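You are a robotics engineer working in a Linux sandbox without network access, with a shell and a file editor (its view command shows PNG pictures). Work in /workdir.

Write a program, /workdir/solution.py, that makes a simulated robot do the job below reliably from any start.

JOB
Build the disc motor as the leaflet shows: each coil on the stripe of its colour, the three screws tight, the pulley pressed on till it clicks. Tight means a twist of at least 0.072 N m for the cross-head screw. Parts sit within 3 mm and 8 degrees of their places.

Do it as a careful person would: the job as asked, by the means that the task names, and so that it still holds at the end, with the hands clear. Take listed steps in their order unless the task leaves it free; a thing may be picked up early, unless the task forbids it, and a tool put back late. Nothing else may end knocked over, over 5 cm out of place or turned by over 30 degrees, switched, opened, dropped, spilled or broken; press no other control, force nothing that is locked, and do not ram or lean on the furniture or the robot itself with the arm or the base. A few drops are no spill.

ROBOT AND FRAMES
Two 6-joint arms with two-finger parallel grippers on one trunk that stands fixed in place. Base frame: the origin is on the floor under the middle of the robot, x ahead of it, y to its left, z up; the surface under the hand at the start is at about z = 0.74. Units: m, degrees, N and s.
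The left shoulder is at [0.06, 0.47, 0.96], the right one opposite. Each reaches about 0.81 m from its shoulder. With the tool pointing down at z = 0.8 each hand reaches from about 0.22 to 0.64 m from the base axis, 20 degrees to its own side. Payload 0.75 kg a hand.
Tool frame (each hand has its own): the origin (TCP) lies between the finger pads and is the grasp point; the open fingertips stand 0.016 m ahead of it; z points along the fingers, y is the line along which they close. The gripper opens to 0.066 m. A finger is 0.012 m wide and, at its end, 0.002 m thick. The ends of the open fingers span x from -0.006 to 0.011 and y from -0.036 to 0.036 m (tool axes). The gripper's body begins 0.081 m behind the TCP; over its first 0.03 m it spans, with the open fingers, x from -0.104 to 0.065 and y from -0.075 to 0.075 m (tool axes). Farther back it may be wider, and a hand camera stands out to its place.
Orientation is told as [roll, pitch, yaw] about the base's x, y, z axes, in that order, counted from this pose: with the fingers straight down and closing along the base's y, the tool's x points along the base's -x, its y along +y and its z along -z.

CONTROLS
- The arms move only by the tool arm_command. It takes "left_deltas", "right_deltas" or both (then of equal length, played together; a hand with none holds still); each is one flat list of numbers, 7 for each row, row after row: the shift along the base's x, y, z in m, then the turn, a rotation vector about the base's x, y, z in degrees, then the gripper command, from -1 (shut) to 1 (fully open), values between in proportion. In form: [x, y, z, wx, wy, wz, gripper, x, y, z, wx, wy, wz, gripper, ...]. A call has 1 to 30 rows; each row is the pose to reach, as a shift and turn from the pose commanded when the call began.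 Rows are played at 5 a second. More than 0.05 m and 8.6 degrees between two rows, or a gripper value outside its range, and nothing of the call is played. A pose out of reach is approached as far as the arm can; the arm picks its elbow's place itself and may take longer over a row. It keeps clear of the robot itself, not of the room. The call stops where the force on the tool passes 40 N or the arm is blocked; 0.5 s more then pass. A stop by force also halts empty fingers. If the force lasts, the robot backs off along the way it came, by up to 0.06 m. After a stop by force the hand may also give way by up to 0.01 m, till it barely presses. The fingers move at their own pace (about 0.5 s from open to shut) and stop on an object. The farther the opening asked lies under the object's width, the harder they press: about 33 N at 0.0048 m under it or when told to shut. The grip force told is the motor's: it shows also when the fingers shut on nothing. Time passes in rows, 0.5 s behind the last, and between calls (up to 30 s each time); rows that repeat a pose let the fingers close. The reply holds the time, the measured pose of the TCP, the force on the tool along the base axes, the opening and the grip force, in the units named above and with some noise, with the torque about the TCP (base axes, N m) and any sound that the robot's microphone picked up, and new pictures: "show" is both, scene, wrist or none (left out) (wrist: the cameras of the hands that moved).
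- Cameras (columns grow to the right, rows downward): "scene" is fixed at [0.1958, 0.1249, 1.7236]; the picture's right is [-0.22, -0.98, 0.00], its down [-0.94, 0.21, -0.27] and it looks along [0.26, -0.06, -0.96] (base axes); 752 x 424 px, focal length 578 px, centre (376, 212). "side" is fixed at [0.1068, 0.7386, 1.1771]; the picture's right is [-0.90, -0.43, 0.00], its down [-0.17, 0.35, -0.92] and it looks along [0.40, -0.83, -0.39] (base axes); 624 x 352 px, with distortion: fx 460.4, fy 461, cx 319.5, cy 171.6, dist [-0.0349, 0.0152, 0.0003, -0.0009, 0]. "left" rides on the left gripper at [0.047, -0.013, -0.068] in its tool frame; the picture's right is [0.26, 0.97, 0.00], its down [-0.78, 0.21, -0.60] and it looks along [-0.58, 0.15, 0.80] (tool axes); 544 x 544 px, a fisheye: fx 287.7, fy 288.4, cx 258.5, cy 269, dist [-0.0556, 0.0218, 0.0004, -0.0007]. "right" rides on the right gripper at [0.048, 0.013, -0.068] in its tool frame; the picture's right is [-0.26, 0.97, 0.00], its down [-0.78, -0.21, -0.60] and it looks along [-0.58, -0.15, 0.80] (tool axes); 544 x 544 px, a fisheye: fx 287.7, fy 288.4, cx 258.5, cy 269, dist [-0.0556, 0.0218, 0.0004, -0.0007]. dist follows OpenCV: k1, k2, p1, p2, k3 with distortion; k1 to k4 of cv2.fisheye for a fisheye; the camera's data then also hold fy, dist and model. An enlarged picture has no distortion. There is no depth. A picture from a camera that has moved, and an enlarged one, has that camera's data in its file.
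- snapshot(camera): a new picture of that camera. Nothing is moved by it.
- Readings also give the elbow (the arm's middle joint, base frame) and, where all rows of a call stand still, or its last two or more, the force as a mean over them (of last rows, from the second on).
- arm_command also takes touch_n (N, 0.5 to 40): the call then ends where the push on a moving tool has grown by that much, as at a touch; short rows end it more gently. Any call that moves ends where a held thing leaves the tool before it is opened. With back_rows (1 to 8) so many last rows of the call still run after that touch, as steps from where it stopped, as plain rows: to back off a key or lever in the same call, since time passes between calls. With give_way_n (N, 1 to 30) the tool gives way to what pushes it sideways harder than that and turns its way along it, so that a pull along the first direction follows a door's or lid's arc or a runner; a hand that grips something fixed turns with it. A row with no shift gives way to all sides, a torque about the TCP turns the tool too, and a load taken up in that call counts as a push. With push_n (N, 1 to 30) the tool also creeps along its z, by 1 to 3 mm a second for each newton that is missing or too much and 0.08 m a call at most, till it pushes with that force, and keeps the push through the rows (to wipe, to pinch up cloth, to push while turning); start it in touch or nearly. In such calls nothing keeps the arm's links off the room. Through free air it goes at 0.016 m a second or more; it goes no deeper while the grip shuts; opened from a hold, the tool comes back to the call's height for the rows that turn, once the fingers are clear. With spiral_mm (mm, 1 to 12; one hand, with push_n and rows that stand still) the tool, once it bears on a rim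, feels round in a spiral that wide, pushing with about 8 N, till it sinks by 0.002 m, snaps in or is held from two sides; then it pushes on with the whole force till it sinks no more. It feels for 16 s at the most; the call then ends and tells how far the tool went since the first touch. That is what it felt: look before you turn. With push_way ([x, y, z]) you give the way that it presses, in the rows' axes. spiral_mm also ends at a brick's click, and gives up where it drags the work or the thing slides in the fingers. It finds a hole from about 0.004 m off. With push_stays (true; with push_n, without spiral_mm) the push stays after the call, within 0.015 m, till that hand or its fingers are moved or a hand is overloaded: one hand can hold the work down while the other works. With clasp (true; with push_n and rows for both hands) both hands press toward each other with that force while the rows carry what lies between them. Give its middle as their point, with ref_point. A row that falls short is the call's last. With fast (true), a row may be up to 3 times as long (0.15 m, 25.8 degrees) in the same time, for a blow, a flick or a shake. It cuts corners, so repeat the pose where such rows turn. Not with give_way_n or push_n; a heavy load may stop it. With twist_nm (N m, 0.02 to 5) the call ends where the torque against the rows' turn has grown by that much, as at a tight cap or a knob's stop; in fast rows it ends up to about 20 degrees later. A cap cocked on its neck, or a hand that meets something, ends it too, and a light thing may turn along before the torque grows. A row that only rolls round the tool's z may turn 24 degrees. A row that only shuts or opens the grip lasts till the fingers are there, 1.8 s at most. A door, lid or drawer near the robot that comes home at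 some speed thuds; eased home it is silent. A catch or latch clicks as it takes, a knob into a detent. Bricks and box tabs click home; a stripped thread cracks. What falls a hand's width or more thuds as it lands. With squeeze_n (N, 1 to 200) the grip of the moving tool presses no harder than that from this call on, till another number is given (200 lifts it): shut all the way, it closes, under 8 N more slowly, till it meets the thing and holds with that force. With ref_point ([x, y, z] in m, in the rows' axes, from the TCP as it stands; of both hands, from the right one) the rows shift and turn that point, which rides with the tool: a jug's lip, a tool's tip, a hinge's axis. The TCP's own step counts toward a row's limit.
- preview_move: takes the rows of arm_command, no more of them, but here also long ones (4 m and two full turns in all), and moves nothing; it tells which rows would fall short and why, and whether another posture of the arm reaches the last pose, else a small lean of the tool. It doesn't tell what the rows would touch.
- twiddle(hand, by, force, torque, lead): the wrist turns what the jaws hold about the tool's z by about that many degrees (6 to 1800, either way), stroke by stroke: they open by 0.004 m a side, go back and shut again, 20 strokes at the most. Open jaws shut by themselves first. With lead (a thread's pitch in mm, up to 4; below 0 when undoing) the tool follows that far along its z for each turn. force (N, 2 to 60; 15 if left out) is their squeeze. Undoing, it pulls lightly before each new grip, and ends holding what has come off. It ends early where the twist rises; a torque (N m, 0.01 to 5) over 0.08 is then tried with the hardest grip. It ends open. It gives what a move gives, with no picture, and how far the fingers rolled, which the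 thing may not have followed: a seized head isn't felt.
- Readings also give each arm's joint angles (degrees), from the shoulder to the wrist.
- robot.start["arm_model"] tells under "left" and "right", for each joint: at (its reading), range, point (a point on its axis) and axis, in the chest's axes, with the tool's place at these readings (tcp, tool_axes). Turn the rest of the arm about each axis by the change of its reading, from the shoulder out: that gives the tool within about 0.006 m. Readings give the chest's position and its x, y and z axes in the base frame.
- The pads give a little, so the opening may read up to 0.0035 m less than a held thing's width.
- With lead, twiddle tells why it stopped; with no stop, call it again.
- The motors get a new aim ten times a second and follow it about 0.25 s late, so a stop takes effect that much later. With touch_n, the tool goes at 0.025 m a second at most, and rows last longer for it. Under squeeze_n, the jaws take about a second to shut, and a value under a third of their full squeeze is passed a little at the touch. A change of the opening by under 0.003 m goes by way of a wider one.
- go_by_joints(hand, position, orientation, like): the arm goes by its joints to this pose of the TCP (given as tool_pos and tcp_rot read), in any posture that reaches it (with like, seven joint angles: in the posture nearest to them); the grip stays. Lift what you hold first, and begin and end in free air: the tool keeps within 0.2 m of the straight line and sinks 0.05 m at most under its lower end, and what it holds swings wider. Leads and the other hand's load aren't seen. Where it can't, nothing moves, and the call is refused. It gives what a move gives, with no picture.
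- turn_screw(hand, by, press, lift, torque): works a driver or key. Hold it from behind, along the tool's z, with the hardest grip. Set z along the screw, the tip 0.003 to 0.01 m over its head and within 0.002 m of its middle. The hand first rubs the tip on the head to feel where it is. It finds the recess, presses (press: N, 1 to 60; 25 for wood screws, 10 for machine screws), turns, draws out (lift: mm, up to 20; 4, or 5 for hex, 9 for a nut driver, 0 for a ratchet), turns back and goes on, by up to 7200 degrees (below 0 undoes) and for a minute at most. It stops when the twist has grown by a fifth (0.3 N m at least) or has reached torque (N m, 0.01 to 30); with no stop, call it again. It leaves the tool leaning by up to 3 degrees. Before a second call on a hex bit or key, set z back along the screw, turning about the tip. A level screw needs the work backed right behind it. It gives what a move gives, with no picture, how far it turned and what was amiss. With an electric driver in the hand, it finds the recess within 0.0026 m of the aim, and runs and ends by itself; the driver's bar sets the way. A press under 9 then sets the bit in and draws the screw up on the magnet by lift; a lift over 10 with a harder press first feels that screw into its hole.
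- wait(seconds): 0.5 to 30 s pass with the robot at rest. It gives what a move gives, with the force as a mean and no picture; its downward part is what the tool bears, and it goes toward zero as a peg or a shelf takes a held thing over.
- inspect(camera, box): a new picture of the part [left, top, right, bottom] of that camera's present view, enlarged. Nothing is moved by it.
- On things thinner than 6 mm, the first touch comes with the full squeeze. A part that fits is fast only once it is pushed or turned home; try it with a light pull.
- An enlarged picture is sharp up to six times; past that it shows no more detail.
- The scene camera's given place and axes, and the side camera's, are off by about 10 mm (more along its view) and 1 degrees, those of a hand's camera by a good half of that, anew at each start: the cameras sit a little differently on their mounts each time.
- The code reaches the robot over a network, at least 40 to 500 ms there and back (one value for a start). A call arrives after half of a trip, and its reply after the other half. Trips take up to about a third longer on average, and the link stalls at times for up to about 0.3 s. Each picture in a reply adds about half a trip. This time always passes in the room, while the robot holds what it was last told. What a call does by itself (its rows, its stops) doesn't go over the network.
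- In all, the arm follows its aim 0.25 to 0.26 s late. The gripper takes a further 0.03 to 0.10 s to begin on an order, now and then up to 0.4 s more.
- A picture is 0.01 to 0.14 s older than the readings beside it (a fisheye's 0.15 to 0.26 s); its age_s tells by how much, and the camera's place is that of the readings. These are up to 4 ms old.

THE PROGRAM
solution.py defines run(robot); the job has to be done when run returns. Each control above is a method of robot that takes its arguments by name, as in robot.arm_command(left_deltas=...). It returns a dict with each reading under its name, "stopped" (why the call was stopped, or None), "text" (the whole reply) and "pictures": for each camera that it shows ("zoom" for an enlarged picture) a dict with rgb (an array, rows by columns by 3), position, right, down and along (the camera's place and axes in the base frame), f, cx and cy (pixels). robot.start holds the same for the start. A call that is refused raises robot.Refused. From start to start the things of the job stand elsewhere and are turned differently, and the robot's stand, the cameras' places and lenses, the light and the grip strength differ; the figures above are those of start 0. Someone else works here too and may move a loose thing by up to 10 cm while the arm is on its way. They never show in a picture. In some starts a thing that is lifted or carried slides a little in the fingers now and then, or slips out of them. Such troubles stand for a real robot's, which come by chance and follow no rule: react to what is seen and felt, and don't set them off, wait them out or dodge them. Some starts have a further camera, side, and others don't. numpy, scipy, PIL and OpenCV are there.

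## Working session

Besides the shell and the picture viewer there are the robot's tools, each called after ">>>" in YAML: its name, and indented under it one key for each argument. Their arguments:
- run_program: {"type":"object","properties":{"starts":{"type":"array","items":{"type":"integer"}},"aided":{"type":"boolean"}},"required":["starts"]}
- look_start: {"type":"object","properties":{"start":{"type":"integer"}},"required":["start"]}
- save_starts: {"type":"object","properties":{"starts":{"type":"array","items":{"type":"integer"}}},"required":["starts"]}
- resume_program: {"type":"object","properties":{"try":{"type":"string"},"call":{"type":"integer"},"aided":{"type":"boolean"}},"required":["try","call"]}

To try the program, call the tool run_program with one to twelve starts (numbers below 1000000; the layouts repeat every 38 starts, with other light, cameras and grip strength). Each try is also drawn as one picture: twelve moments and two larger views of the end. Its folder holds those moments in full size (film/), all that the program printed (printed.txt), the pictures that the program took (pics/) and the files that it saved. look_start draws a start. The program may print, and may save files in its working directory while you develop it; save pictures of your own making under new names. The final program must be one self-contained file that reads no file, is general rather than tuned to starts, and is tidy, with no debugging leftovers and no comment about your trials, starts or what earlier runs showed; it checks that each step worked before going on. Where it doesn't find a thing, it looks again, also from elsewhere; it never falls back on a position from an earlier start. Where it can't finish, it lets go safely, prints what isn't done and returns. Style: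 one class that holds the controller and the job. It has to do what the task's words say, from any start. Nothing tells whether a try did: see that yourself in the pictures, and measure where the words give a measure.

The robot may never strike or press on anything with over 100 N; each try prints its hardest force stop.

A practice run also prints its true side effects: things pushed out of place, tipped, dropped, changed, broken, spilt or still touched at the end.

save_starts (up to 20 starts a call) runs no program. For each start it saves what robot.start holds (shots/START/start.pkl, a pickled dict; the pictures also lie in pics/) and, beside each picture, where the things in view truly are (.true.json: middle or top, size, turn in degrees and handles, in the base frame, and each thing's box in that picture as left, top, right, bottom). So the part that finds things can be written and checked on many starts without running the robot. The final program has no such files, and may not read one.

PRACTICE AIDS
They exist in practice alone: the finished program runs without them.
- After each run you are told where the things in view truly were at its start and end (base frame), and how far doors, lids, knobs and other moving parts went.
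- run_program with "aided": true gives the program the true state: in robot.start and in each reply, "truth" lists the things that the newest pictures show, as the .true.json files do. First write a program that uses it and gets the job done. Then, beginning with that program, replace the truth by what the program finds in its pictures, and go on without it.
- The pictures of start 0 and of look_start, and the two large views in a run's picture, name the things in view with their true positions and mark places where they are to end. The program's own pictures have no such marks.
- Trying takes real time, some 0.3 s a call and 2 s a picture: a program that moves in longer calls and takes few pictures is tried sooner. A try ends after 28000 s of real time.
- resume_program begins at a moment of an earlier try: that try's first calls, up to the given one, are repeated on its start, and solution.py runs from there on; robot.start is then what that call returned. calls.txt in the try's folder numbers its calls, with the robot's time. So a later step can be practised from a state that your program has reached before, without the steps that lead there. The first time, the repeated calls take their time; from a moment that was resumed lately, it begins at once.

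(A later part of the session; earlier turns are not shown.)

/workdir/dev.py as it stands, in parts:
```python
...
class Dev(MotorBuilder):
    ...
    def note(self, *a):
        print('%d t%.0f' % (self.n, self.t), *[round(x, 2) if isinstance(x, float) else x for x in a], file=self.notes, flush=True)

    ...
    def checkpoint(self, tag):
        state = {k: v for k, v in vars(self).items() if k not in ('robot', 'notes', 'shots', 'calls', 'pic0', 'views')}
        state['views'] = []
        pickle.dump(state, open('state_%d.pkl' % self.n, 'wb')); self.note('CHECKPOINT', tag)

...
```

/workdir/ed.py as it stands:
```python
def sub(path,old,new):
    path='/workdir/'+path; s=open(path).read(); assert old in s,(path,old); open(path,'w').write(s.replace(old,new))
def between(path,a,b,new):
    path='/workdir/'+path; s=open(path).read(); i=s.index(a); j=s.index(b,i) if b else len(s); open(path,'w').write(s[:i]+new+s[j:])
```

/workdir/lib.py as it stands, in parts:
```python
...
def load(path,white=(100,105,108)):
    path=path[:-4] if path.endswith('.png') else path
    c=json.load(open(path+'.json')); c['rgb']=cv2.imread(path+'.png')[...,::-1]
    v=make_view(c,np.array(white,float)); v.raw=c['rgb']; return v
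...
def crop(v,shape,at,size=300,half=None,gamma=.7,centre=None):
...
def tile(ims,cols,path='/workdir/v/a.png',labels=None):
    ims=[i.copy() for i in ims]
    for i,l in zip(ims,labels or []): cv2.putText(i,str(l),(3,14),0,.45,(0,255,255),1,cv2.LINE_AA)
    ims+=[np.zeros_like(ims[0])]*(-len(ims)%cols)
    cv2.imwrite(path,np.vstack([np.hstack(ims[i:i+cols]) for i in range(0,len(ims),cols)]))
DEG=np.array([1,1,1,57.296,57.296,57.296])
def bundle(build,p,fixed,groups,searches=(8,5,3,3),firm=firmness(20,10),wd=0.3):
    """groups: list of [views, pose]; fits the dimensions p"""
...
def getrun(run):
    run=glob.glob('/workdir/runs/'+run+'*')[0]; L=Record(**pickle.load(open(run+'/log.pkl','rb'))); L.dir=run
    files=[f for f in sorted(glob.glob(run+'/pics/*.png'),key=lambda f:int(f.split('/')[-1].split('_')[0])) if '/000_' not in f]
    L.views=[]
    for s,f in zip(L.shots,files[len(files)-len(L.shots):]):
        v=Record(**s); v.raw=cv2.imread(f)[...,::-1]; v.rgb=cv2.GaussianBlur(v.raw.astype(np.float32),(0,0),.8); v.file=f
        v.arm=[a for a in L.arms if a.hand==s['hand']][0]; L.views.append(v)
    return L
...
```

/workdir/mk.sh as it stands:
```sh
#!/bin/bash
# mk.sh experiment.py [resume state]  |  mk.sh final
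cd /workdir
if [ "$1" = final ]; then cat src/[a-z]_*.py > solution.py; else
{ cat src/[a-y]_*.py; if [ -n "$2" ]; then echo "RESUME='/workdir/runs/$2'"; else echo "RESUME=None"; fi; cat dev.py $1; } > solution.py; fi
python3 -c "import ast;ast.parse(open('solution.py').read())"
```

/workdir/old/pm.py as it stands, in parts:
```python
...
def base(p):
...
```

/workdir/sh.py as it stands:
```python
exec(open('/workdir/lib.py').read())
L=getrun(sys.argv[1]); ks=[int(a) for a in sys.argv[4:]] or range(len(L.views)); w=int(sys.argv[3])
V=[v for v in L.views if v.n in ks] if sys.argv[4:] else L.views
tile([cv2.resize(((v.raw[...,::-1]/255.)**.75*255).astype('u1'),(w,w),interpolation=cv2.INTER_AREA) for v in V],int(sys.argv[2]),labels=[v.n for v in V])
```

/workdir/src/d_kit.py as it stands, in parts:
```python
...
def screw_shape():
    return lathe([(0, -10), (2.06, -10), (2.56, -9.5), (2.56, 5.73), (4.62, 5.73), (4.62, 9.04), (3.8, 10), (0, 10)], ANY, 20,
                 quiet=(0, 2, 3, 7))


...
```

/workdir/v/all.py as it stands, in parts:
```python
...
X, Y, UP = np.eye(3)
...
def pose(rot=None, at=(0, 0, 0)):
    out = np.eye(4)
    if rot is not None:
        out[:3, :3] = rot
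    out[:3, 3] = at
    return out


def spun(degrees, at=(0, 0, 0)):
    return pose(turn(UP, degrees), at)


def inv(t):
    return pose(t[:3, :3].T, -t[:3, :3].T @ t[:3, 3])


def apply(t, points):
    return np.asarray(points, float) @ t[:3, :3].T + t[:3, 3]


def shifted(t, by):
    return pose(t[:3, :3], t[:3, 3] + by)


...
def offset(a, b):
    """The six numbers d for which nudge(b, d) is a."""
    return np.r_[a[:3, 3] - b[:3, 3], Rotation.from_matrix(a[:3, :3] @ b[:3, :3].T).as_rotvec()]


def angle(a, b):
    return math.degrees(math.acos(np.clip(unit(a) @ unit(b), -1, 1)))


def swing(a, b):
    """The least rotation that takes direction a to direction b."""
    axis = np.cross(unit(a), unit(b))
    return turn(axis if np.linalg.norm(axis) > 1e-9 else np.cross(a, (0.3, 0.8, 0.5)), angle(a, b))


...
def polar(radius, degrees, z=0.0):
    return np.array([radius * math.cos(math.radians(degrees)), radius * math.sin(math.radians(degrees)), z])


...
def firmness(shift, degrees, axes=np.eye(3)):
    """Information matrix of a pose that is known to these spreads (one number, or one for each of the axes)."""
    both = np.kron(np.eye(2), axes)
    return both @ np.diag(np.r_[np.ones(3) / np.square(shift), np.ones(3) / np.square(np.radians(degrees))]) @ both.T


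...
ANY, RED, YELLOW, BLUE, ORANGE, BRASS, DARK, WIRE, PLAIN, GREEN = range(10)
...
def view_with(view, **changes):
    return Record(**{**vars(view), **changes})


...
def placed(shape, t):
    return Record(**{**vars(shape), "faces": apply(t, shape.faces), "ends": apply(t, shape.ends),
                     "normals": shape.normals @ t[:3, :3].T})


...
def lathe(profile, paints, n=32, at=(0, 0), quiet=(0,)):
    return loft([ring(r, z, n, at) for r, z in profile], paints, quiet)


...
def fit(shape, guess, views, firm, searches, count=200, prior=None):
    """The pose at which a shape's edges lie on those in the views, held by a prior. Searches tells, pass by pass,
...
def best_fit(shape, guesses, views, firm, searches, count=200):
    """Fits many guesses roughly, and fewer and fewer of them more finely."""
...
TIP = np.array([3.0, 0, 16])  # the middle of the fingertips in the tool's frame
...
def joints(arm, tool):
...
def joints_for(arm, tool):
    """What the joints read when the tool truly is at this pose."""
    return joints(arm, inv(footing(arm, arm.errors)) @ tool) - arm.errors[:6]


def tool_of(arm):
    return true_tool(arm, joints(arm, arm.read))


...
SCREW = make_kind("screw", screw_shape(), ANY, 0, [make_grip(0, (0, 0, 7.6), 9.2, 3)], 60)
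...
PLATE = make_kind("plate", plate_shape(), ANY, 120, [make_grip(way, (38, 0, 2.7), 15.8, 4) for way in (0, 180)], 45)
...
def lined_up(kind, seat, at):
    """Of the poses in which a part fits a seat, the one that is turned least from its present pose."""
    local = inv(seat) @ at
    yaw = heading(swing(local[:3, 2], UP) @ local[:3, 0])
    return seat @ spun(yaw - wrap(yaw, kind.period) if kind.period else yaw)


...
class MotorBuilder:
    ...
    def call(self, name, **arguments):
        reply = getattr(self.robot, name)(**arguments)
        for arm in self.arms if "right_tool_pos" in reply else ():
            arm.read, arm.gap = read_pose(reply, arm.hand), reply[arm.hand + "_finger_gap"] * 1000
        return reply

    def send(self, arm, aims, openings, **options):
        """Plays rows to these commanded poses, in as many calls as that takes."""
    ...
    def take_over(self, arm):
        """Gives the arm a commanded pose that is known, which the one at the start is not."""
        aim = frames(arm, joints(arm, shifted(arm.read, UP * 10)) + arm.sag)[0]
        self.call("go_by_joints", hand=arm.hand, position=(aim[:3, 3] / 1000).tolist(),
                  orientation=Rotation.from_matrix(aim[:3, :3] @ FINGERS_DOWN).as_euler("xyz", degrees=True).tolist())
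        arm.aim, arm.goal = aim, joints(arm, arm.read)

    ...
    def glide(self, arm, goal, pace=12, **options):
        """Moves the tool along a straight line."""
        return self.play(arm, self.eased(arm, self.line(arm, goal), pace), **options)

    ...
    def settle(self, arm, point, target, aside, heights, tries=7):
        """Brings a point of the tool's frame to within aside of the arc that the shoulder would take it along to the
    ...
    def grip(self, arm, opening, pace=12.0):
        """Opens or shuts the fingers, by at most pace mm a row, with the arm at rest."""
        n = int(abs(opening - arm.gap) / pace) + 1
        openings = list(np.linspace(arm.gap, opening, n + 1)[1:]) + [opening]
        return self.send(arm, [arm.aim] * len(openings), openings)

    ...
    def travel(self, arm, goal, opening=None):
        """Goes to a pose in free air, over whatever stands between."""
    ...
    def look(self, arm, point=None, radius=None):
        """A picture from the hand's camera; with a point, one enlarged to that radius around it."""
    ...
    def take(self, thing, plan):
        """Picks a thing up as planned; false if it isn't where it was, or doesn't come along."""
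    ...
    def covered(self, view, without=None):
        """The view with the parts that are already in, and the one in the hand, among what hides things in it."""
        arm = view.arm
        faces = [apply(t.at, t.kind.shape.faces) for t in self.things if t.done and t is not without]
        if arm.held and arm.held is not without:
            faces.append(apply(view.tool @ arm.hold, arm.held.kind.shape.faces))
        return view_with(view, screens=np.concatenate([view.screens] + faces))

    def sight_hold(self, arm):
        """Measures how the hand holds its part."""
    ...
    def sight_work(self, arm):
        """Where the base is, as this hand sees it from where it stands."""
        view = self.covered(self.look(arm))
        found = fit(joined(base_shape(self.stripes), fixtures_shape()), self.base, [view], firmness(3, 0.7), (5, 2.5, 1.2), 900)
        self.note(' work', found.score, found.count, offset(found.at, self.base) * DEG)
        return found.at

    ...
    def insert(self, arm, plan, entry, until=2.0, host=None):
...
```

View /workdir/v/a.png

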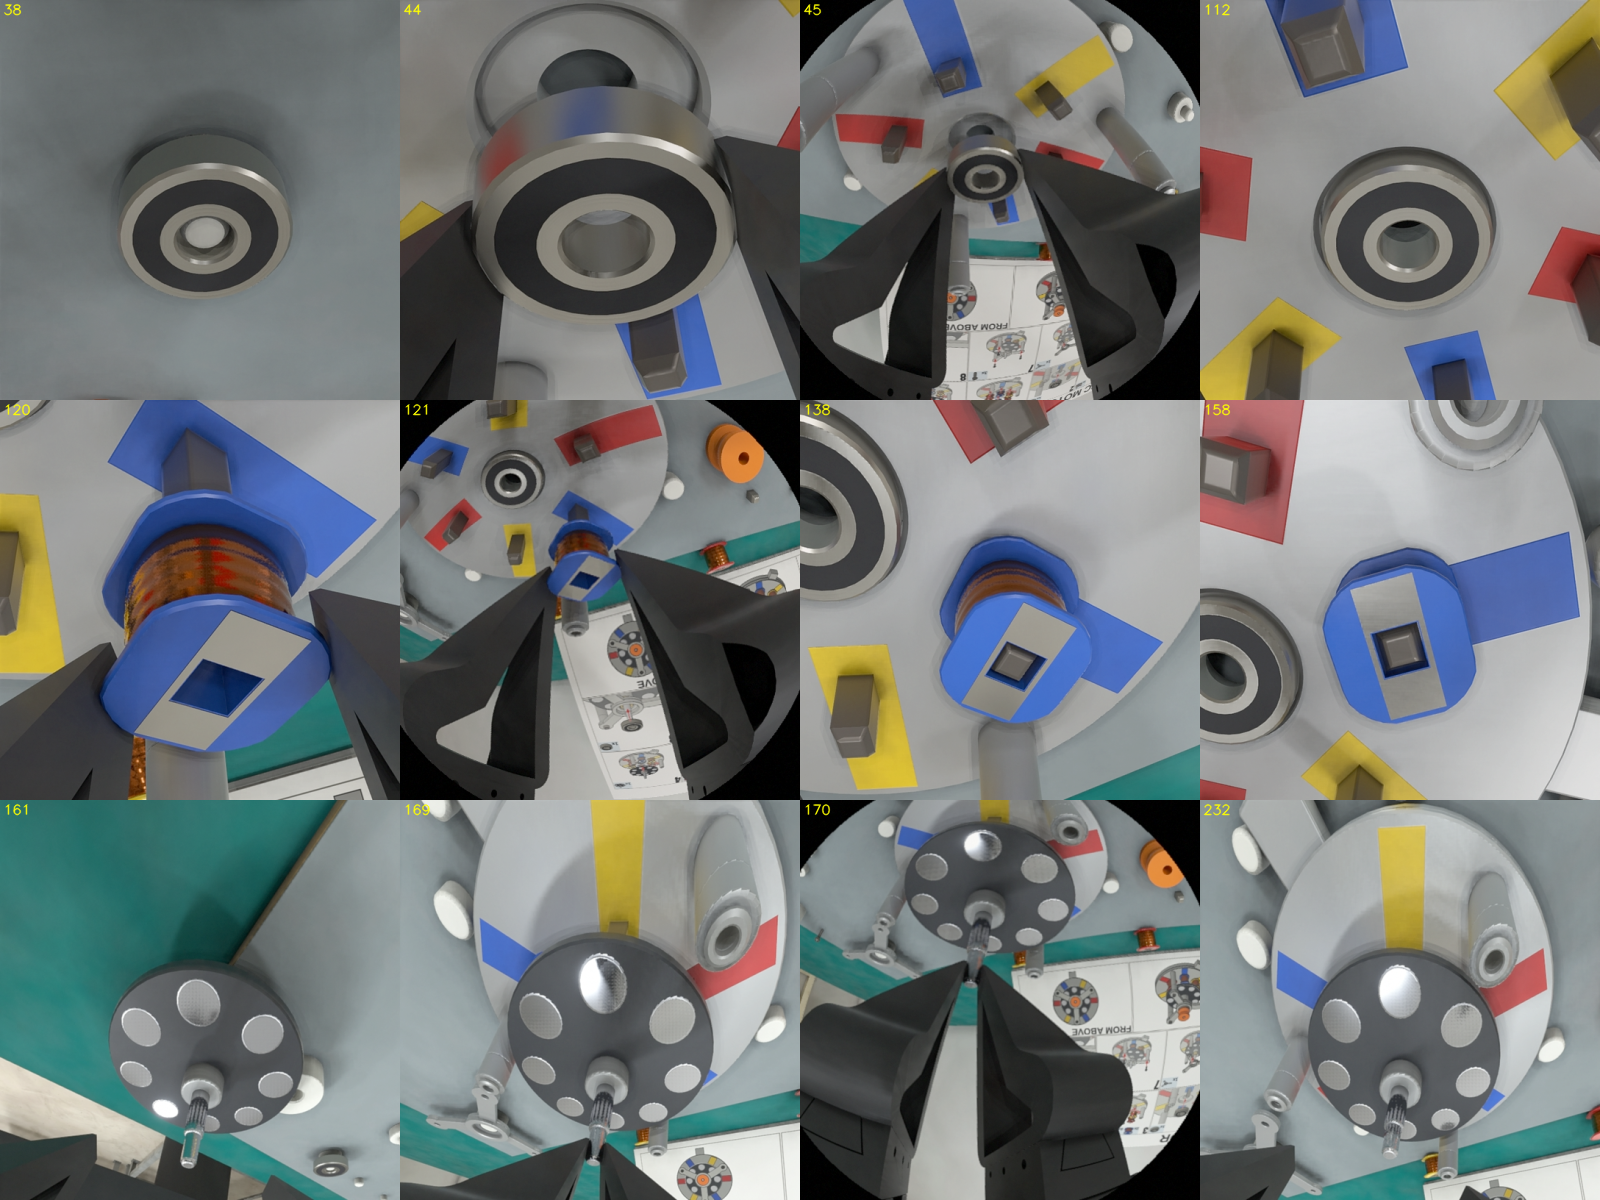

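```bash
cd /workdir && cat > x4.py <<'E'
def do(d, thing, seats, entry, *a):
    c0=time.process_time()
    plan = d.plan(thing, [d.base @ s for s in seats])
    if plan.cost == math.inf: d.note('NO PLAN', thing.kind.name); return
    d.note('PLAN', thing.kind.name, plan.arm.hand, plan.cost, 'tilts', angle(plan.tool[:3,2],-UP), angle(plan.put[:3,2],-UP), np.degrees(joints_for(plan.arm,plan.tool)).round(), np.degrees(joints_for(plan.arm,plan.put)).round(), plan.opening, time.process_time()-c0)
    if d.take(thing, plan):
        d.checkpoint('took')
        d.insert(plan.arm, plan, entry, *a)
    d.checkpoint(thing.kind.name)

def experiment(d):
    of=lambda k:[t for t in d.things if t.kind.name==k.name and not t.done]
    do(d, of(PLATE)[0], [spun(0,(0,0,60))], 3, 0.5)
E
./mk.sh x4.py 016_start0/state_232.pkl
```

```text
(no output)
```

>>> resume_program:
  try: "016_start0"
  call: 232

```text
start 0: the program ran to its end; ended at 354 s after 85 calls; force stops 0; side effects: none; picture: runs/017_start0/film.png
truly, at the start (base frame, m): red coil middle [0.55, 0.313, 0.749], turned 163.0 degrees; yellow coil middle [0.492, 0.144, 0.758], turned -88.0 degrees; blue coil middle [0.392, -0.222, 0.758], turned -176.0 degrees; red coil middle [0.6, 0.035, 0.755], turned -7.0 degrees; yellow coil middle [0.599, -0.107, 0.755], turned 131.0 degrees; blue coil middle [0.311, 0.073, 0.758], turned 60.0 degrees; ball bearing middle [0.415, 0.045, 0.761], turned -90.0 degrees; ball bearing middle [0.355, 0.045, 0.761], turned -90.0 degrees; black magnet rotor middle [0.376, 0.202, 0.791], turned 127.0 degrees; brass spacer sleeve middle [0.506, 0.229, 0.749], turned -176.0 degrees; three-armed end plate middle [0.521, -0.26, 0.768], turned -90.0 degrees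; cross-head screw middle [0.416, -0.325, 0.759], turned 27.0 degrees; cross-head screw middle [0.32, -0.211, 0.759], turned 21.0 degrees; cross-head screw middle [0.292, -0.244, 0.75], turned 2.0 degrees; orange pulley middle [0.507, 0.046, 0.757], turned -35.0 degrees; motor kit board middle [0.45, -0.07, 0.766], turned -90.0 degrees
truly, at the end (base frame, m): red coil middle [0.55, 0.313, 0.749], turned 163.0 degrees; yellow coil middle [0.492, 0.144, 0.758], turned -88.0 degrees; blue coil middle [0.447, -0.088, 0.77], turned -60.0 degrees; red coil middle [0.6, 0.035, 0.755], turned -6.0 degrees; yellow coil middle [0.599, -0.107, 0.755], turned 131.0 degrees; blue coil middle [0.513, -0.05, 0.77], turned -60.0 degrees; ball bearing middle [0.48, -0.069, 0.76], turned -97.0 degrees; ball bearing middle [0.355, 0.045, 0.761], turned -90.0 degrees; black magnet rotor middle [0.48, -0.069, 0.798], turned -120.0 degrees; brass spacer sleeve middle [0.506, 0.229, 0.749], turned -176.0 degrees; three-armed end plate middle [0.496, -0.069, 0.814], turned -90.0 degrees; cross-head screw middle [0.416, -0.325, 0.759], turned 27.0 degrees; cross-head screw middle [0.32, -0.211, 0.759], turned 21.0 degrees; cross-head screw middle [0.292, -0.244, 0.75], turned 2.0 degrees; orange pulley middle [0.507, 0.046, 0.757], turned -35.0 degrees; motor base middle [0.47, -0.069, 0.78], turned -90.0 degrees
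real 156 cpu 3
```

```bash
cd /workdir && cat runs/017_start0/notes.txt | cut -c1-170; python3 - <<'E'
exec(open('/workdir/lib.py').read())
L=getrun('017_start0'); print([v.n for v in L.views])
V=L.views[:3]+L.views[-3:]
tile([cv2.resize(((v.raw[...,::-1]/255.)**.75*255).astype('u1'),(500,500),interpolation=cv2.INTER_AREA) for v in V],3,labels=[v.n for v in V])
E
```

```text
232 t287 PLAN plate right 0.08 tilts 5.0 5.0 [ 21. -45.  86.   6.  43. -41.] [ 42. -36.  59.   3.  60. -18.] 29.8 0.15
235 t286 take plate right 0.67 371 [-0.1  -0.18  0.17  0.02 -0.23  0.02]
237 t288  at grip [0.52 0.8  0.3 ] [ 0.12  0.01 -0.14]
240 t293  gap 15.1 15.1 15.8
240 t293 CHECKPOINT took
242 t296  hold 0.56 202 [-0.59 -0.44 -0.16  0.33 -0.02 -0.87]
243 t296  work 0.7 354 [-0.52  0.89 -0.21  0.1  -0.1   0.28]
251 t304  over False [-0.13  1.5   4.87] [ 0.28 -0.12 -0.31]
252 t304    dip [1.47 2.17 0.97] [-12.9 -12.7   4.5]
253 t305    dip [1.51 2.34 0.67] [-11.  -12.4   9.2]
255 t306  hold 0.56 204 [-0.06 -0.3   0.06 -0.05  0.03  0.33]
256 t306  work 0.69 356 [-0.61  0.87  0.33  0.21 -0.23  0.26]
263 t313  over True [0.99 1.19 4.93] [ 0.24 -0.75 -0.18]
264 t313    dip [-0.83 -0.07  0.02] [-6.4 -5.3  2.4]
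265 t314    dip [-0.77 -0.05  0.01] [-5.8 -4.2  4.7]
267 t315  hold 0.59 207 [ 0.08 -0.1  -0.02  0.2   0.15  0.11]
268 t315  work 0.69 354 [0.09 0.24 0.11 0.01 0.02 0.2 ]
276 t322  over False [ 0.88 -0.24  1.93] [ 0.15 -0.05  0.15]
277 t323    dip [-0.25  0.46 -0.46] [-9.7 -9.1  1. ]
278 t324    dip [-0.3   0.6  -1.56] [-7.7 -7.3  3.5]
280 t325  hold 0.56 205 [ 0.03 -0.02 -0.04  0.28 -0.18  0.05]
281 t325  work 0.68 349 [-0.32  0.87  0.18  0.11 -0.11  0.27]
288 t331  over False [1.77 1.86 6.77] [ 0.02 -0.48  0.06]
289 t332    dip [ 0.54  0.88 -0.78] [-7.2 -5.2  7.7]
290 t333    dip [ 0.63  0.88 -0.88] [-7.3 -6.5  9.3]
292 t334  hold 0.6 207 [-0.15 -0.2  -0.15  0.31 -0.16  0.16]
293 t334  work 0.69 336 [-0.41  0.7   0.45  0.16 -0.28  0.21]
300 t340  over False [0.65 1.34 5.91] [-0.42 -0.29  0.03]
301 t340    dip [-0.88 -0.74 -0.49] [-7.  -5.3  2.9]
302 t341    dip [ 0.04  0.14 -1.78] [-8.8 -7.3  4.5]
304 t342  hold 0.59 204 [ 0.03  0.03 -0.55 -0.24 -0.79  0.07]
305 t342  work 0.71 331 [-0.65  0.7   0.35  0.19 -0.28  0.16]
308 t345  over True [0.86 0.63 1.72] [-0.47  0.27  0.22]
309 t346    dip [ 0.33  0.09 -1.73] [0.8 2.2 5.9]
310 t347    dip [ 0.27  0.12 -1.73] [2.9 2.4 8.1]
312 t349    low 5.26 [-3.18 -3.23  4.12] [2.3 1.5 5.1]
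313 t349    low 0.12 [ 0.06  0.34 -0.27] [-11.6 -10.2   1.4]
317 t354  after 0.67 344 [-0.06  0.22  0.34  0.1  -0.11  0.06]
317 t354 CHECKPOINT plate
[235, 242, 243, 255, 256, 267, 268, 280, 281, 292, 293, 304, 305, 317]
```

View /workdir/v/a.png

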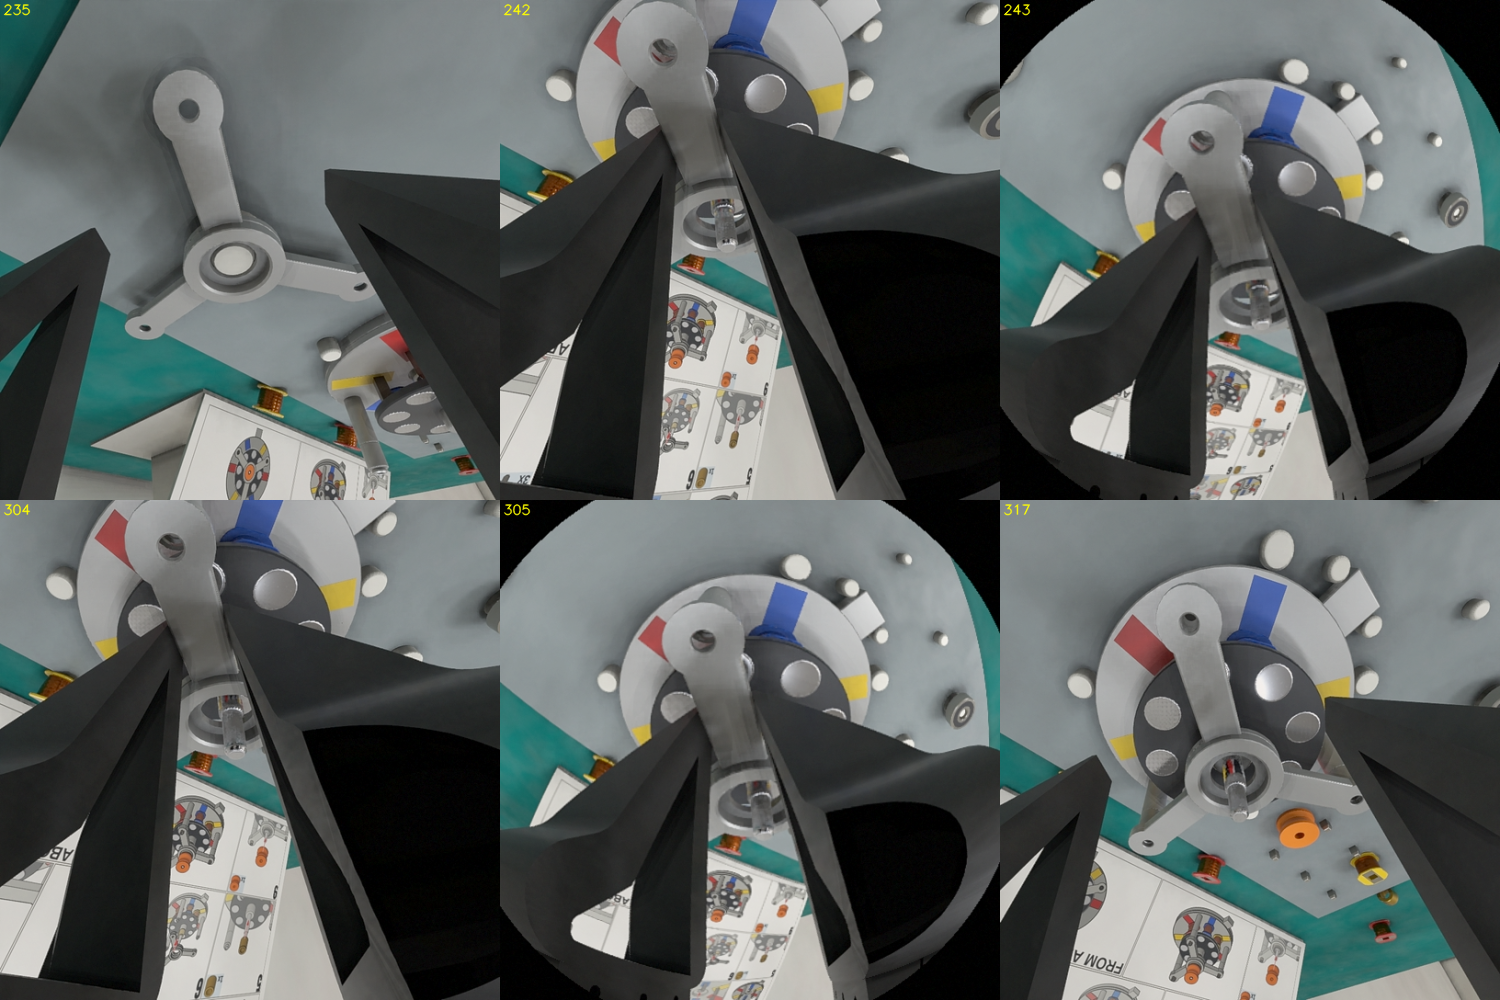

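```bash
cd /workdir && cat > x5.py <<'E'
def txt(r): return [l for l in r['text'].split('\n') if not any(k in l for k in ('_tool_pos','_tcp_rot','joint ang','elbow','chest','left_','time_s','wrist_','finger_'))]
def experiment(d):
    of=lambda k:[t for t in d.things if t.kind.name==k.name and not t.done]
    thing=of(SCREW)[1]
    seat0=d.base@spun(0,polar(64,240,59.8))
    plan=d.plan(thing,[seat0])
    d.note('PLAN', plan.arm.hand, plan.cost, 'tilts', angle(plan.tool[:3,2],-UP), angle(plan.put[:3,2],-UP), np.degrees(joints_for(plan.arm,plan.tool)).round(), np.degrees(joints_for(plan.arm,plan.put)).round(), plan.opening)
    arm=plan.arm
    if not d.take(thing,plan): return
    entry=15.7
    seat=lined_up(SCREW,plan.seat,plan.put@arm.hold)
    d.travel(arm, shifted(seat, UP * (entry + 6)) @ inv(arm.hold))
    d.sight_hold(arm)
    seat = lined_up(SCREW, d.sight_work(arm) @ inv(d.base)@plan.seat, tool_of(arm) @ arm.hold)
    d.seat=seat
    d.checkpoint('over')
    point=apply(arm.hold,UP*-10); mouth=apply(seat,UP*(entry-10))
    d.glide(arm, shifted(seat, UP*(entry+1.5)+(1.2,-1.2,0)) @ inv(arm.hold))
    d.note('before', apply(tool_of(arm),point)-mouth)
    r=d.send(arm,[arm.aim]*3,[arm.opening]*3,push_n=5,spiral_mm=4,push_way=[0,0,-1])
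    d.note('spiral', apply(tool_of(arm),point)-mouth, txt(r))
    d.sight_hold(arm)
    d.note('after', apply(tool_of(arm)@arm.hold,UP*-10)-mouth, (tool_of(arm)@arm.hold)[:3,2])
    d.checkpoint('spiral')
E
./mk.sh x5.py 017_start0/state_317.pkl; tail -3 runs/017_start0/calls.txt | cut -c1-200
```

```text
315 352.6 s arm_command
316 354.1 s arm_command
317 354.2 s inspect
```

>>> resume_program:
  try: "017_start0"
  call: 317

```text
start 0: the program ran to its end; ended at 390 s after 13 calls; force stops 0; side effects: motor bridge is still touched; motor screw is still touched; picture: runs/018_start0/film.png
truly, at the start (base frame, m): red coil middle [0.55, 0.313, 0.749], turned 163.0 degrees; yellow coil middle [0.492, 0.144, 0.758], turned -88.0 degrees; blue coil middle [0.392, -0.222, 0.758], turned -176.0 degrees; red coil middle [0.6, 0.035, 0.755], turned -7.0 degrees; yellow coil middle [0.599, -0.107, 0.755], turned 131.0 degrees; blue coil middle [0.311, 0.073, 0.758], turned 60.0 degrees; ball bearing middle [0.415, 0.045, 0.761], turned -90.0 degrees; ball bearing middle [0.355, 0.045, 0.761], turned -90.0 degrees; black magnet rotor middle [0.376, 0.202, 0.791], turned 127.0 degrees; brass spacer sleeve middle [0.506, 0.229, 0.749], turned -176.0 degrees; three-armed end plate middle [0.521, -0.26, 0.768], turned -90.0 degrees; cross-head screw middle [0.416, -0.325, 0.759], turned 27.0 degrees; cross-head screw middle [0.32, -0.211, 0.759], turned 21.0 degrees; cross-head screw middle [0.292, -0.244, 0.75], turned 2.0 degrees; orange pulley middle [0.507, 0.046, 0.757], turned -35.0 degrees; motor kit board middle [0.45, -0.07, 0.766], turned -90.0 degrees
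truly, at the end (base frame, m): red coil middle [0.55, 0.313, 0.749], turned 163.0 degrees; yellow coil middle [0.492, 0.144, 0.758], turned -88.0 degrees; blue coil middle [0.448, -0.088, 0.77], turned -60.0 degrees; red coil middle [0.6, 0.035, 0.754], turned -6.0 degrees; yellow coil middle [0.599, -0.107, 0.755], turned 131.0 degrees; blue coil middle [0.514, -0.05, 0.77], turned -60.0 degrees; ball bearing middle [0.355, 0.045, 0.761], turned -90.0 degrees; black magnet rotor middle [0.48, -0.069, 0.798], turned -120.0 degrees; brass spacer sleeve middle [0.506, 0.229, 0.749], turned -176.0 degrees; three-armed end plate middle [0.497, -0.069, 0.814], turned -90.0 degrees; cross-head screw middle [0.416, -0.325, 0.759], turned 27.0 degrees; cross-head screw middle [0.449, -0.125, 0.815], turned 1.0 degrees; cross-head screw middle [0.292, -0.244, 0.75], turned 2.0 degrees; orange pulley middle [0.507, 0.046, 0.757], turned -35.0 degrees; motor base middle [0.471, -0.069, 0.78], turned -90.0 degrees; motor kit board middle [0.45, -0.07, 0.766], turned -90.0 degrees
real 128 cpu 5
```

```bash
cd /workdir && cat runs/018_start0/notes.txt | cut -c1-600; python3 sh.py 018_start0 4 400
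```

```text
317 t354 PLAN right 1.65 tilts 0.98 0.0 [ 46. -55. 106.  -0.  37.  -3.] [ 42. -38.  61.   1.  65.  13.] 23.2
319 t359 take screw right 0.69 152 [ 1.27  1.6  -2.55  0.21  1.06 -1.63]
321 t362  at grip [0.19 0.38 0.34] [ 0.3   0.11 -0.25]
324 t366  gap 8.0 8.0 9.2
326 t370  hold 0.66 108 [-0.42  0.07 -1.41 -5.35  0.01  0.04]
327 t370  work 0.68 389 [-0.6   0.48 -0.56  0.51 -0.23 -0.1 ]
327 t370 CHECKPOINT over
328 t372 before [ 2.37 -0.98  0.42]
329 t390 spiral [ 3.7   1.2  -9.94] ['right_mean force: [-0.43, -0.33, 8.69]', "right joints allow a turn about the tool's z of: [150.0, -190.0]", 'the right tool went since the first touch: [0.0007, 0.0007, -0.0001]']
330 t390  hold 0.36 107 [-1.12  0.55  0.3  -2.64 -5.6  -1.37]
330 t390 after [  5.04   3.06 -10.22] [-0.07 -0.09  0.99]
330 t390 CHECKPOINT spiral
```

View /workdir/v/a.png

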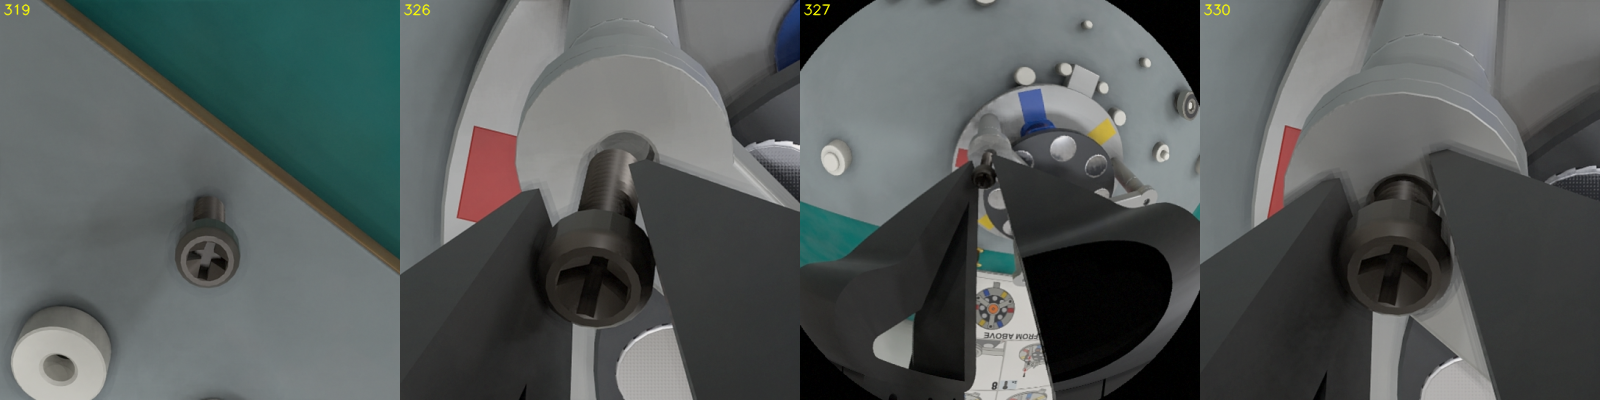

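```bash
cd /workdir && cat > x5.py <<'E'
def txt(r): return [l for l in r['text'].split('\n') if not any(k in l for k in ('_tool_pos','_tcp_rot','joint ang','elbow','chest','left_','time_s','finger_'))]
def see(d,arm,thing):
    view=d.look(arm,thing.at[:3,3],20)
    plate=[t for t in d.things if t.kind is PLATE][0]
    f=best_fit(SCREW.shape,[shifted(thing.at,UP*z) for z in (0,-1.5,-3)],[d.covered(view,thing)],firmness((1.5,1.5,3),(1,1,1)),(3,1.5,.8),300)
    d.note('screw',f.score,f.count,(inv(d.seat)@f.at)[:3,3]); return f.at
def experiment(d):
    arm=d.arms[0]; thing=arm.held
    d.grip(arm,20); arm.held=None
    d.take_over(arm)
    thing.at=shifted(d.seat,UP*6.2)
    thing.at=see(d,arm,thing)
    rot=tool_of(arm)[:3,:3]; rot=swing(rot[:,2],-UP)@rot
    point=TIP*(0,1,1)-UP*3; head=apply(thing.at,UP*7.8)
    d.glide(arm,pose(rot,head-rot@point))
    d.settle(arm,point,head,.7,(-.8,.8))
    d.note('at head',apply(tool_of(arm),point)-head, angle(tool_of(arm)[:3,2],-UP))
    d.checkpoint('at head')
    for k in range(5):
        r=d.call('twiddle',hand='right',by=720,force=10,lead=0.8,torque=0.09)
        d.note('twiddle',apply(tool_of(arm),point)-head,arm.gap,np.degrees(joints(arm,arm.read)),txt(r))
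        thing.at=see(d,arm,thing)
    d.checkpoint('end')
E
./mk.sh x5.py 018_start0/state_330.pkl
```

```text
(no output)
```

>>> resume_program:
  try: "018_start0"
  call: 330

```text
start 0: the program ran to its end; ended at 412 s after 21 calls; force stops 0; side effects: none; picture: runs/019_start0/film.png
truly, at the start (base frame, m): red coil middle [0.55, 0.313, 0.749], turned 163.0 degrees; yellow coil middle [0.492, 0.144, 0.758], turned -88.0 degrees; blue coil middle [0.392, -0.222, 0.758], turned -176.0 degrees; red coil middle [0.6, 0.035, 0.755], turned -7.0 degrees; yellow coil middle [0.599, -0.107, 0.755], turned 131.0 degrees; blue coil middle [0.311, 0.073, 0.758], turned 60.0 degrees; ball bearing middle [0.415, 0.045, 0.761], turned -90.0 degrees; ball bearing middle [0.355, 0.045, 0.761], turned -90.0 degrees; black magnet rotor middle [0.376, 0.202, 0.791], turned 127.0 degrees; brass spacer sleeve middle [0.506, 0.229, 0.749], turned -176.0 degrees; three-armed end plate middle [0.521, -0.26, 0.768], turned -90.0 degrees; cross-head screw middle [0.416, -0.325, 0.759], turned 27.0 degrees; cross-head screw middle [0.32, -0.211, 0.759], turned 21.0 degrees; cross-head screw middle [0.292, -0.244, 0.75], turned 2.0 degrees; orange pulley middle [0.507, 0.046, 0.757], turned -35.0 degrees; motor kit board middle [0.45, -0.07, 0.766], turned -90.0 degrees
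truly, at the end (base frame, m): red coil middle [0.55, 0.313, 0.749], turned 163.0 degrees; yellow coil middle [0.492, 0.144, 0.758], turned -88.0 degrees; blue coil middle [0.448, -0.089, 0.77], turned -60.0 degrees; red coil middle [0.601, 0.035, 0.754], turned -6.0 degrees; yellow coil middle [0.599, -0.107, 0.755], turned 131.0 degrees; blue coil middle [0.514, -0.05, 0.77], turned -60.0 degrees; ball bearing middle [0.355, 0.045, 0.761], turned -90.0 degrees; black magnet rotor middle [0.481, -0.069, 0.798], turned -119.0 degrees; brass spacer sleeve middle [0.506, 0.229, 0.749], turned -176.0 degrees; three-armed end plate middle [0.497, -0.069, 0.814], turned -90.0 degrees; cross-head screw middle [0.416, -0.325, 0.759], turned 27.0 degrees; cross-head screw middle [0.449, -0.125, 0.814], turned -2.0 degrees; cross-head screw middle [0.292, -0.244, 0.75], turned 2.0 degrees; orange pulley middle [0.507, 0.046, 0.757], turned -35.0 degrees; motor base middle [0.472, -0.07, 0.78], turned -90.0 degrees; motor kit board middle [0.45, -0.07, 0.766], turned -90.0 degrees
real 41 cpu 0
```

```bash
cd /workdir && cat runs/019_start0/notes.txt | cut -c1-900; python3 sh.py 019_start0 6 270
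```

```text
333 t392 screw 0.34 134 [-0.31  0.05 11.02]
341 t400 at head [2.52 1.06 1.93] 0.57
341 t400 CHECKPOINT at head
342 t402 STOP/SOUND twiddle the jaws are shut, and hold nothing []
342 t402 twiddle [2.97 2.7  4.3 ] 0.1 [ 41.6  -39.54  61.54   1.48  65.44  12.68] ['right_wrist_force: [0.5, 0.1, -5.8]', 'right_mean force: [-0.23, -0.09, -5.87]', 'right_wrist_torque: [0.25, -0.2, 0.01]', 'fingers rolled: 0.0', 'strokes: 0', 'stopped: the jaws are shut, and hold nothing']
343 t402 screw 0.0 0 [0.24 0.8  9.46]
344 t405 STOP/SOUND twiddle the jaws are shut, and hold nothing []
344 t405 twiddle [3.2  3.1  5.09] 0.1 [ 41.62 -39.59  61.46   1.45  65.46  12.71] ['right_wrist_force: [1.6, 1.2, -5.6]', 'right_mean force: [0.61, 0.31, -5.43]', 'right_wrist_torque: [0.25, -0.18, -0.05]', 'fingers rolled: 0.0', 'strokes: 0', 'stopped: the jaws are shut, and hold nothing']
345 t405 screw 0.52 13 [0.94 0.77 8.51]
346 t407 STOP/SOUND twiddle the jaws are shut, and hold nothing []
346 t407 twiddle [3.53 3.4  5.88] 0.1 [ 41.63 -39.64  61.38   1.43  65.49  12.63] ['right_wrist_force: [0.7, 0.3, -4.3]', 'right_mean force: [1.12, 0.57, -5.03]', 'right_wrist_torque: [0.2, -0.14, -0.02]', 'fingers rolled: 0.0', 'strokes: 0', 'stopped: the jaws are shut, and hold nothing']
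347 t407 screw 0.52 19 [0.84 0.71 8.95]
348 t409 STOP/SOUND twiddle the jaws are shut, and hold nothing []
348 t409 twiddle [3.56 3.51 6.67] 0.1 [ 41.65 -39.75  61.44   1.4   65.45  12.66] ['right_wrist_force: [7.0, 6.0, -2.8]', 'right_mean force: [2.48, 2.09, -4.1]', 'right_wrist_torque: [-0.02, 0.05, 0.0]', 'fingers rolled: 0.0', 'strokes: 0', 'stopped: the jaws are shut, and hold nothing']
349 t409 screw 0.49 43 [1.41 1.55 5.36]
350 t412 STOP/SOUND twiddle the jaws are shut, and hold nothing []
350 t412 twiddle [3.54 3.63 7.16] 0.1 [ 41.62 -39.79  61.41   1.51  65.5   12.59] ['right_wrist_force: [5.2, 3.2, -2.9]', 'right_mean force: [5.78, 4.97, -2.95]', 'right_wrist_torque: [0.03, 0.08, -0.01]', 'fingers rolled: 0.0', 'strokes: 0', 'stopped: the jaws are shut, and hold nothing']
351 t412 screw 0.47 49 [1.22 1.35 6.43]
351 t412 CHECKPOINT end
```

View /workdir/v/a.png

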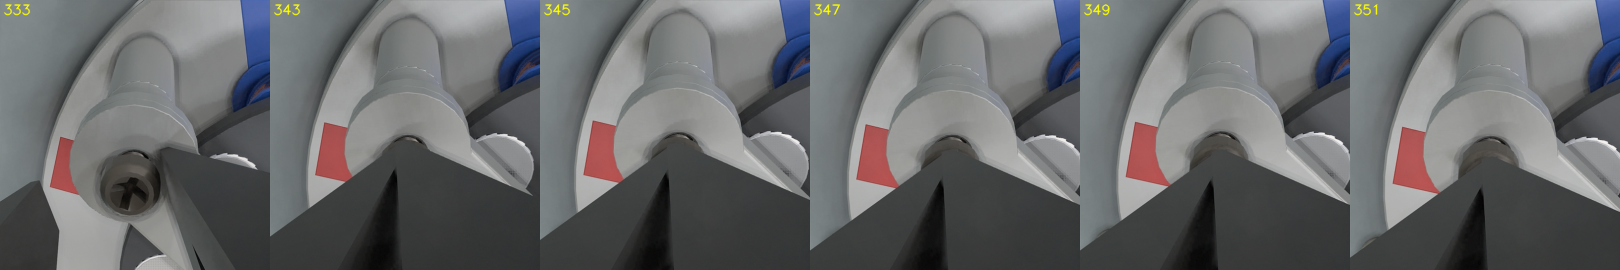

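```bash
cd /workdir && python3 - <<'E'
exec(open('/workdir/lib.py').read())
L=getrun('018_start0'); S=pickle.load(open('runs/018_start0/state_327.pkl','rb')); S2=pickle.load(open('runs/018_start0/state_330.pkl','rb'))
v=L.views[1]; ims=[crop(v,SCREW.shape,v.tool@S['arms'][0].hold,520,gamma=.5)]
print(S['arms'][0].hold)
v=L.views[3]; ims+=[crop(v,SCREW.shape,v.tool@S2['arms'][0].hold,520,gamma=.5)]
v=L.views[0]; ims+=[crop(v,SCREW.shape,S2['arms'][0].held.at,520,gamma=.5)]
tile(ims,3)
E
```

```text
[[-0.48 -0.88 -0.    2.59]
 [-0.87  0.48 -0.09  0.04]
 [ 0.08 -0.04 -1.   18.92]
 [ 0.    0.    0.    1.  ]]
```

View /workdir/v/a.png

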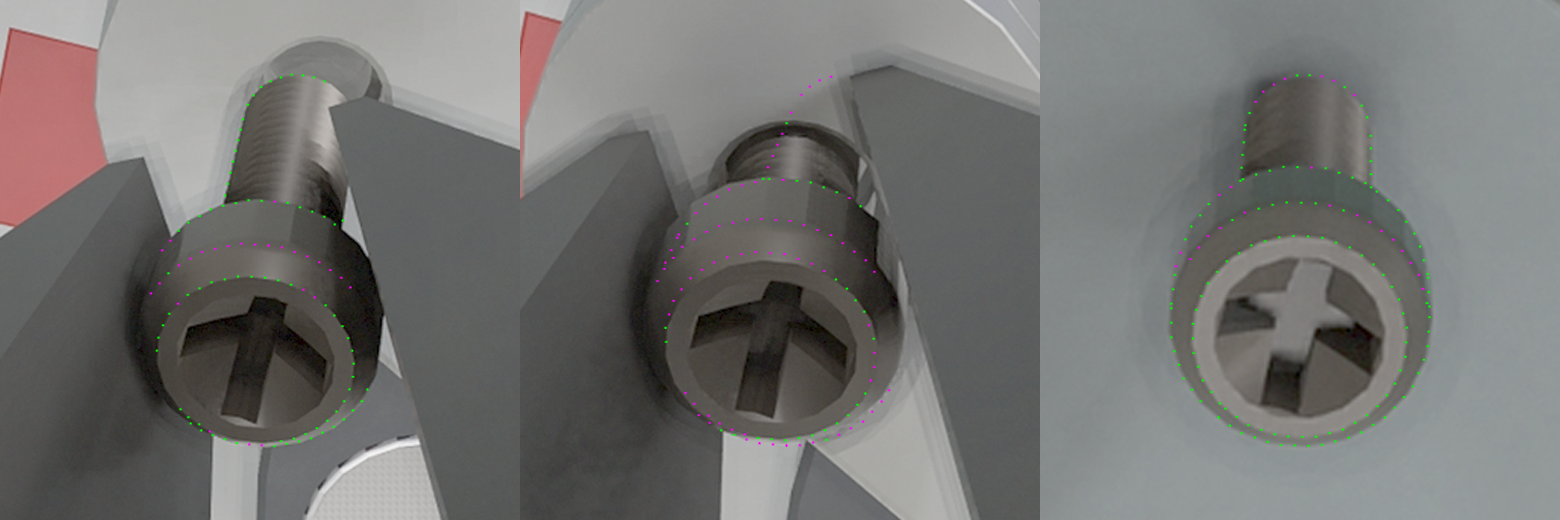

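```bash
cd /workdir && python3 - <<'E'
exec(open('/workdir/lib.py').read())
L=getrun('018_start0'); S=pickle.load(open('runs/018_start0/state_327.pkl','rb')); S2=pickle.load(open('runs/018_start0/state_330.pkl','rb'))
def build(p):
    return lathe([(0,-10),(p['rs']-.5,-10),(p['rs'],-9.5),(p['rs'],p['zu']),(p['rh'],p['zu']),(p['rh'],p['zc']),(p['rm'],p['zm']),(p['rt'],10),(p['ri'],10),(0,7)],ANY,24,quiet=(0,2,3,5,6,9))
p=dict(rs=2.56,zu=5.73,rh=4.62,zc=8.3,rm=4.3,zm=9.4,rt=3.7,ri=2.9)
G=[[[L.views[1]],L.views[1].tool@S['arms'][0].hold],[[L.views[0]],S2['arms'][0].held.at]]
p,poses=bundle(build,p,['zc','zm'],G,(8,5,3,3),firmness(1,3))
for a,g in zip(poses,G): print(offset(a,g[1])*DEG)
tile([crop(g[0][0],build(p),a,520,gamma=.5) for g,a in zip(G,poses)],2)
E
```

```text
rs=2.55(0.03) zu=5.86(0.06) rh=4.68(0.04) rm=4.43(0.04) rt=3.79(0.03) ri=3.02(0.02)
[-0.23 -0.    0.16 -0.03  0.92 -0.15]
[ 0.1   0.05 -0.22 -0.06 -0.02  0.23]
```

View /workdir/v/a.png

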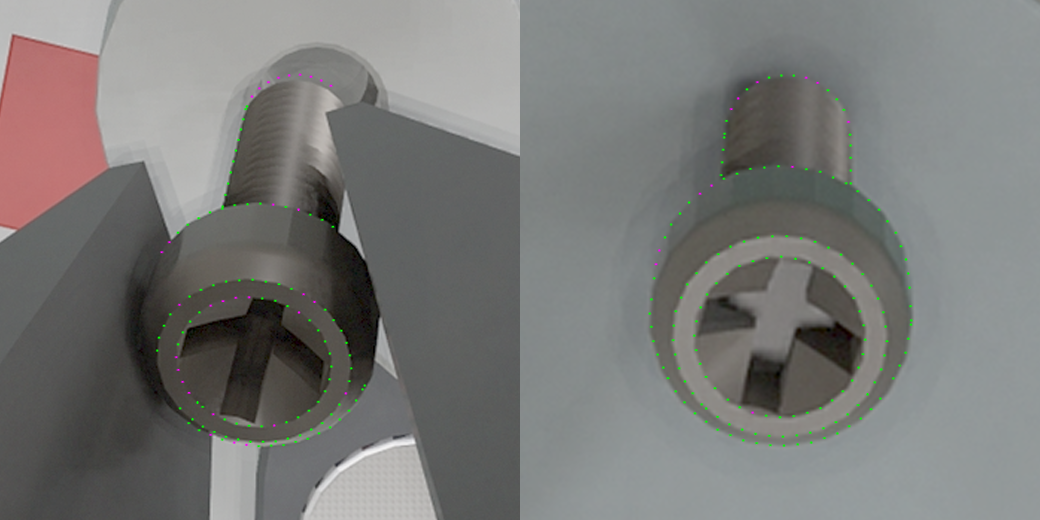

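```bash
cd /workdir && python3 - <<'E'
exec(open('ed.py').read())
between('src/d_kit.py','def screw_shape','def rotor_shape','''def screw_shape():
    return lathe([(0, -10), (2.05, -10), (2.55, -9.5), (2.55, 5.9), (4.68, 5.9), (4.68, 8.3), (4.43, 9.4), (3.79, 10), (3.02, 10),
                  (0, 7)], ANY, 24, quiet=(0, 2, 3, 5, 6, 9))


''')
E
cat > x5.py <<'E'
def txt(r): return [l for l in r['text'].split('\n') if not any(k in l for k in ('_tool_pos','_tcp_rot','joint ang','elbow','chest','left_','time_s','finger_'))]
BOSS=placed(lathe([(2.96, 5.51), (2.96, 0), (10.5, 0), (10.5, 5.51), (2.96, 5.51)], PLAIN, 24),spun(0,(0,0,-5.5)))
HEAD=lathe([(0,5.9),(4.68, 5.9), (4.68, 8.3), (4.43, 9.4), (3.79, 10), (3.02, 10), (0, 7)], ANY, 24, quiet=(0, 2,3,6))
def see(d,arm,h):
    view=d.look(arm,d.seat[:3,3],20)
    mouth=shifted(d.seat,UP*5.9)
    b=fit(BOSS,mouth,[view_with(view,screens=np.r_[view.screens,apply(shifted(d.seat,UP*h),SCREW.shape.faces)])],firmness((2,2,.3),.3),(3,1.5,.7),300)
    seat=shifted(b.at,-UP*5.9)
    fs=[fit(HEAD,shifted(seat,UP*z),[view],firmness((.2,.2,1),1),(1,.6),200) for z in np.arange(0,8,1.)]
    f=max(fs,key=lambda f:f.score)
    d.note('screw',b.score,(b.at-mouth)[:3,3],f.score,f.count,(inv(seat)@f.at)[:3,3],np.array([g.score for g in fs])); return f.at
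def experiment(d):
    arm=d.arms[0]; thing=arm.held
    d.grip(arm,26); arm.held=None
    d.take_over(arm)
    thing.at=see(d,arm,5)
    rot=tool_of(arm)[:3,:3]; rot=swing(rot[:,2],-UP)@rot
    point=TIP*(0,1,1)-UP*2; head=apply(thing.at,UP*7.8)
    d.glide(arm,pose(rot,head-rot@point))
    d.settle(arm,point,head,.9,(-1.2,.8))
    d.note('at head',apply(tool_of(arm),point)-head, angle(tool_of(arm)[:3,2],-UP))
    d.checkpoint('at head')
    for k in range(5):
        r=d.call('twiddle',hand='right',by=720,force=10,lead=0.8,torque=0.09)
        d.note('twiddle',apply(tool_of(arm),point)-head,arm.gap,np.degrees(joints(arm,arm.read)),txt(r))
        see(d,arm,3)
        if r['stopped'] and 'nothing' in r['stopped']: break
    d.checkpoint('end')
E
./mk.sh x5.py 018_start0/state_330.pkl
```

```text
(no output)
```

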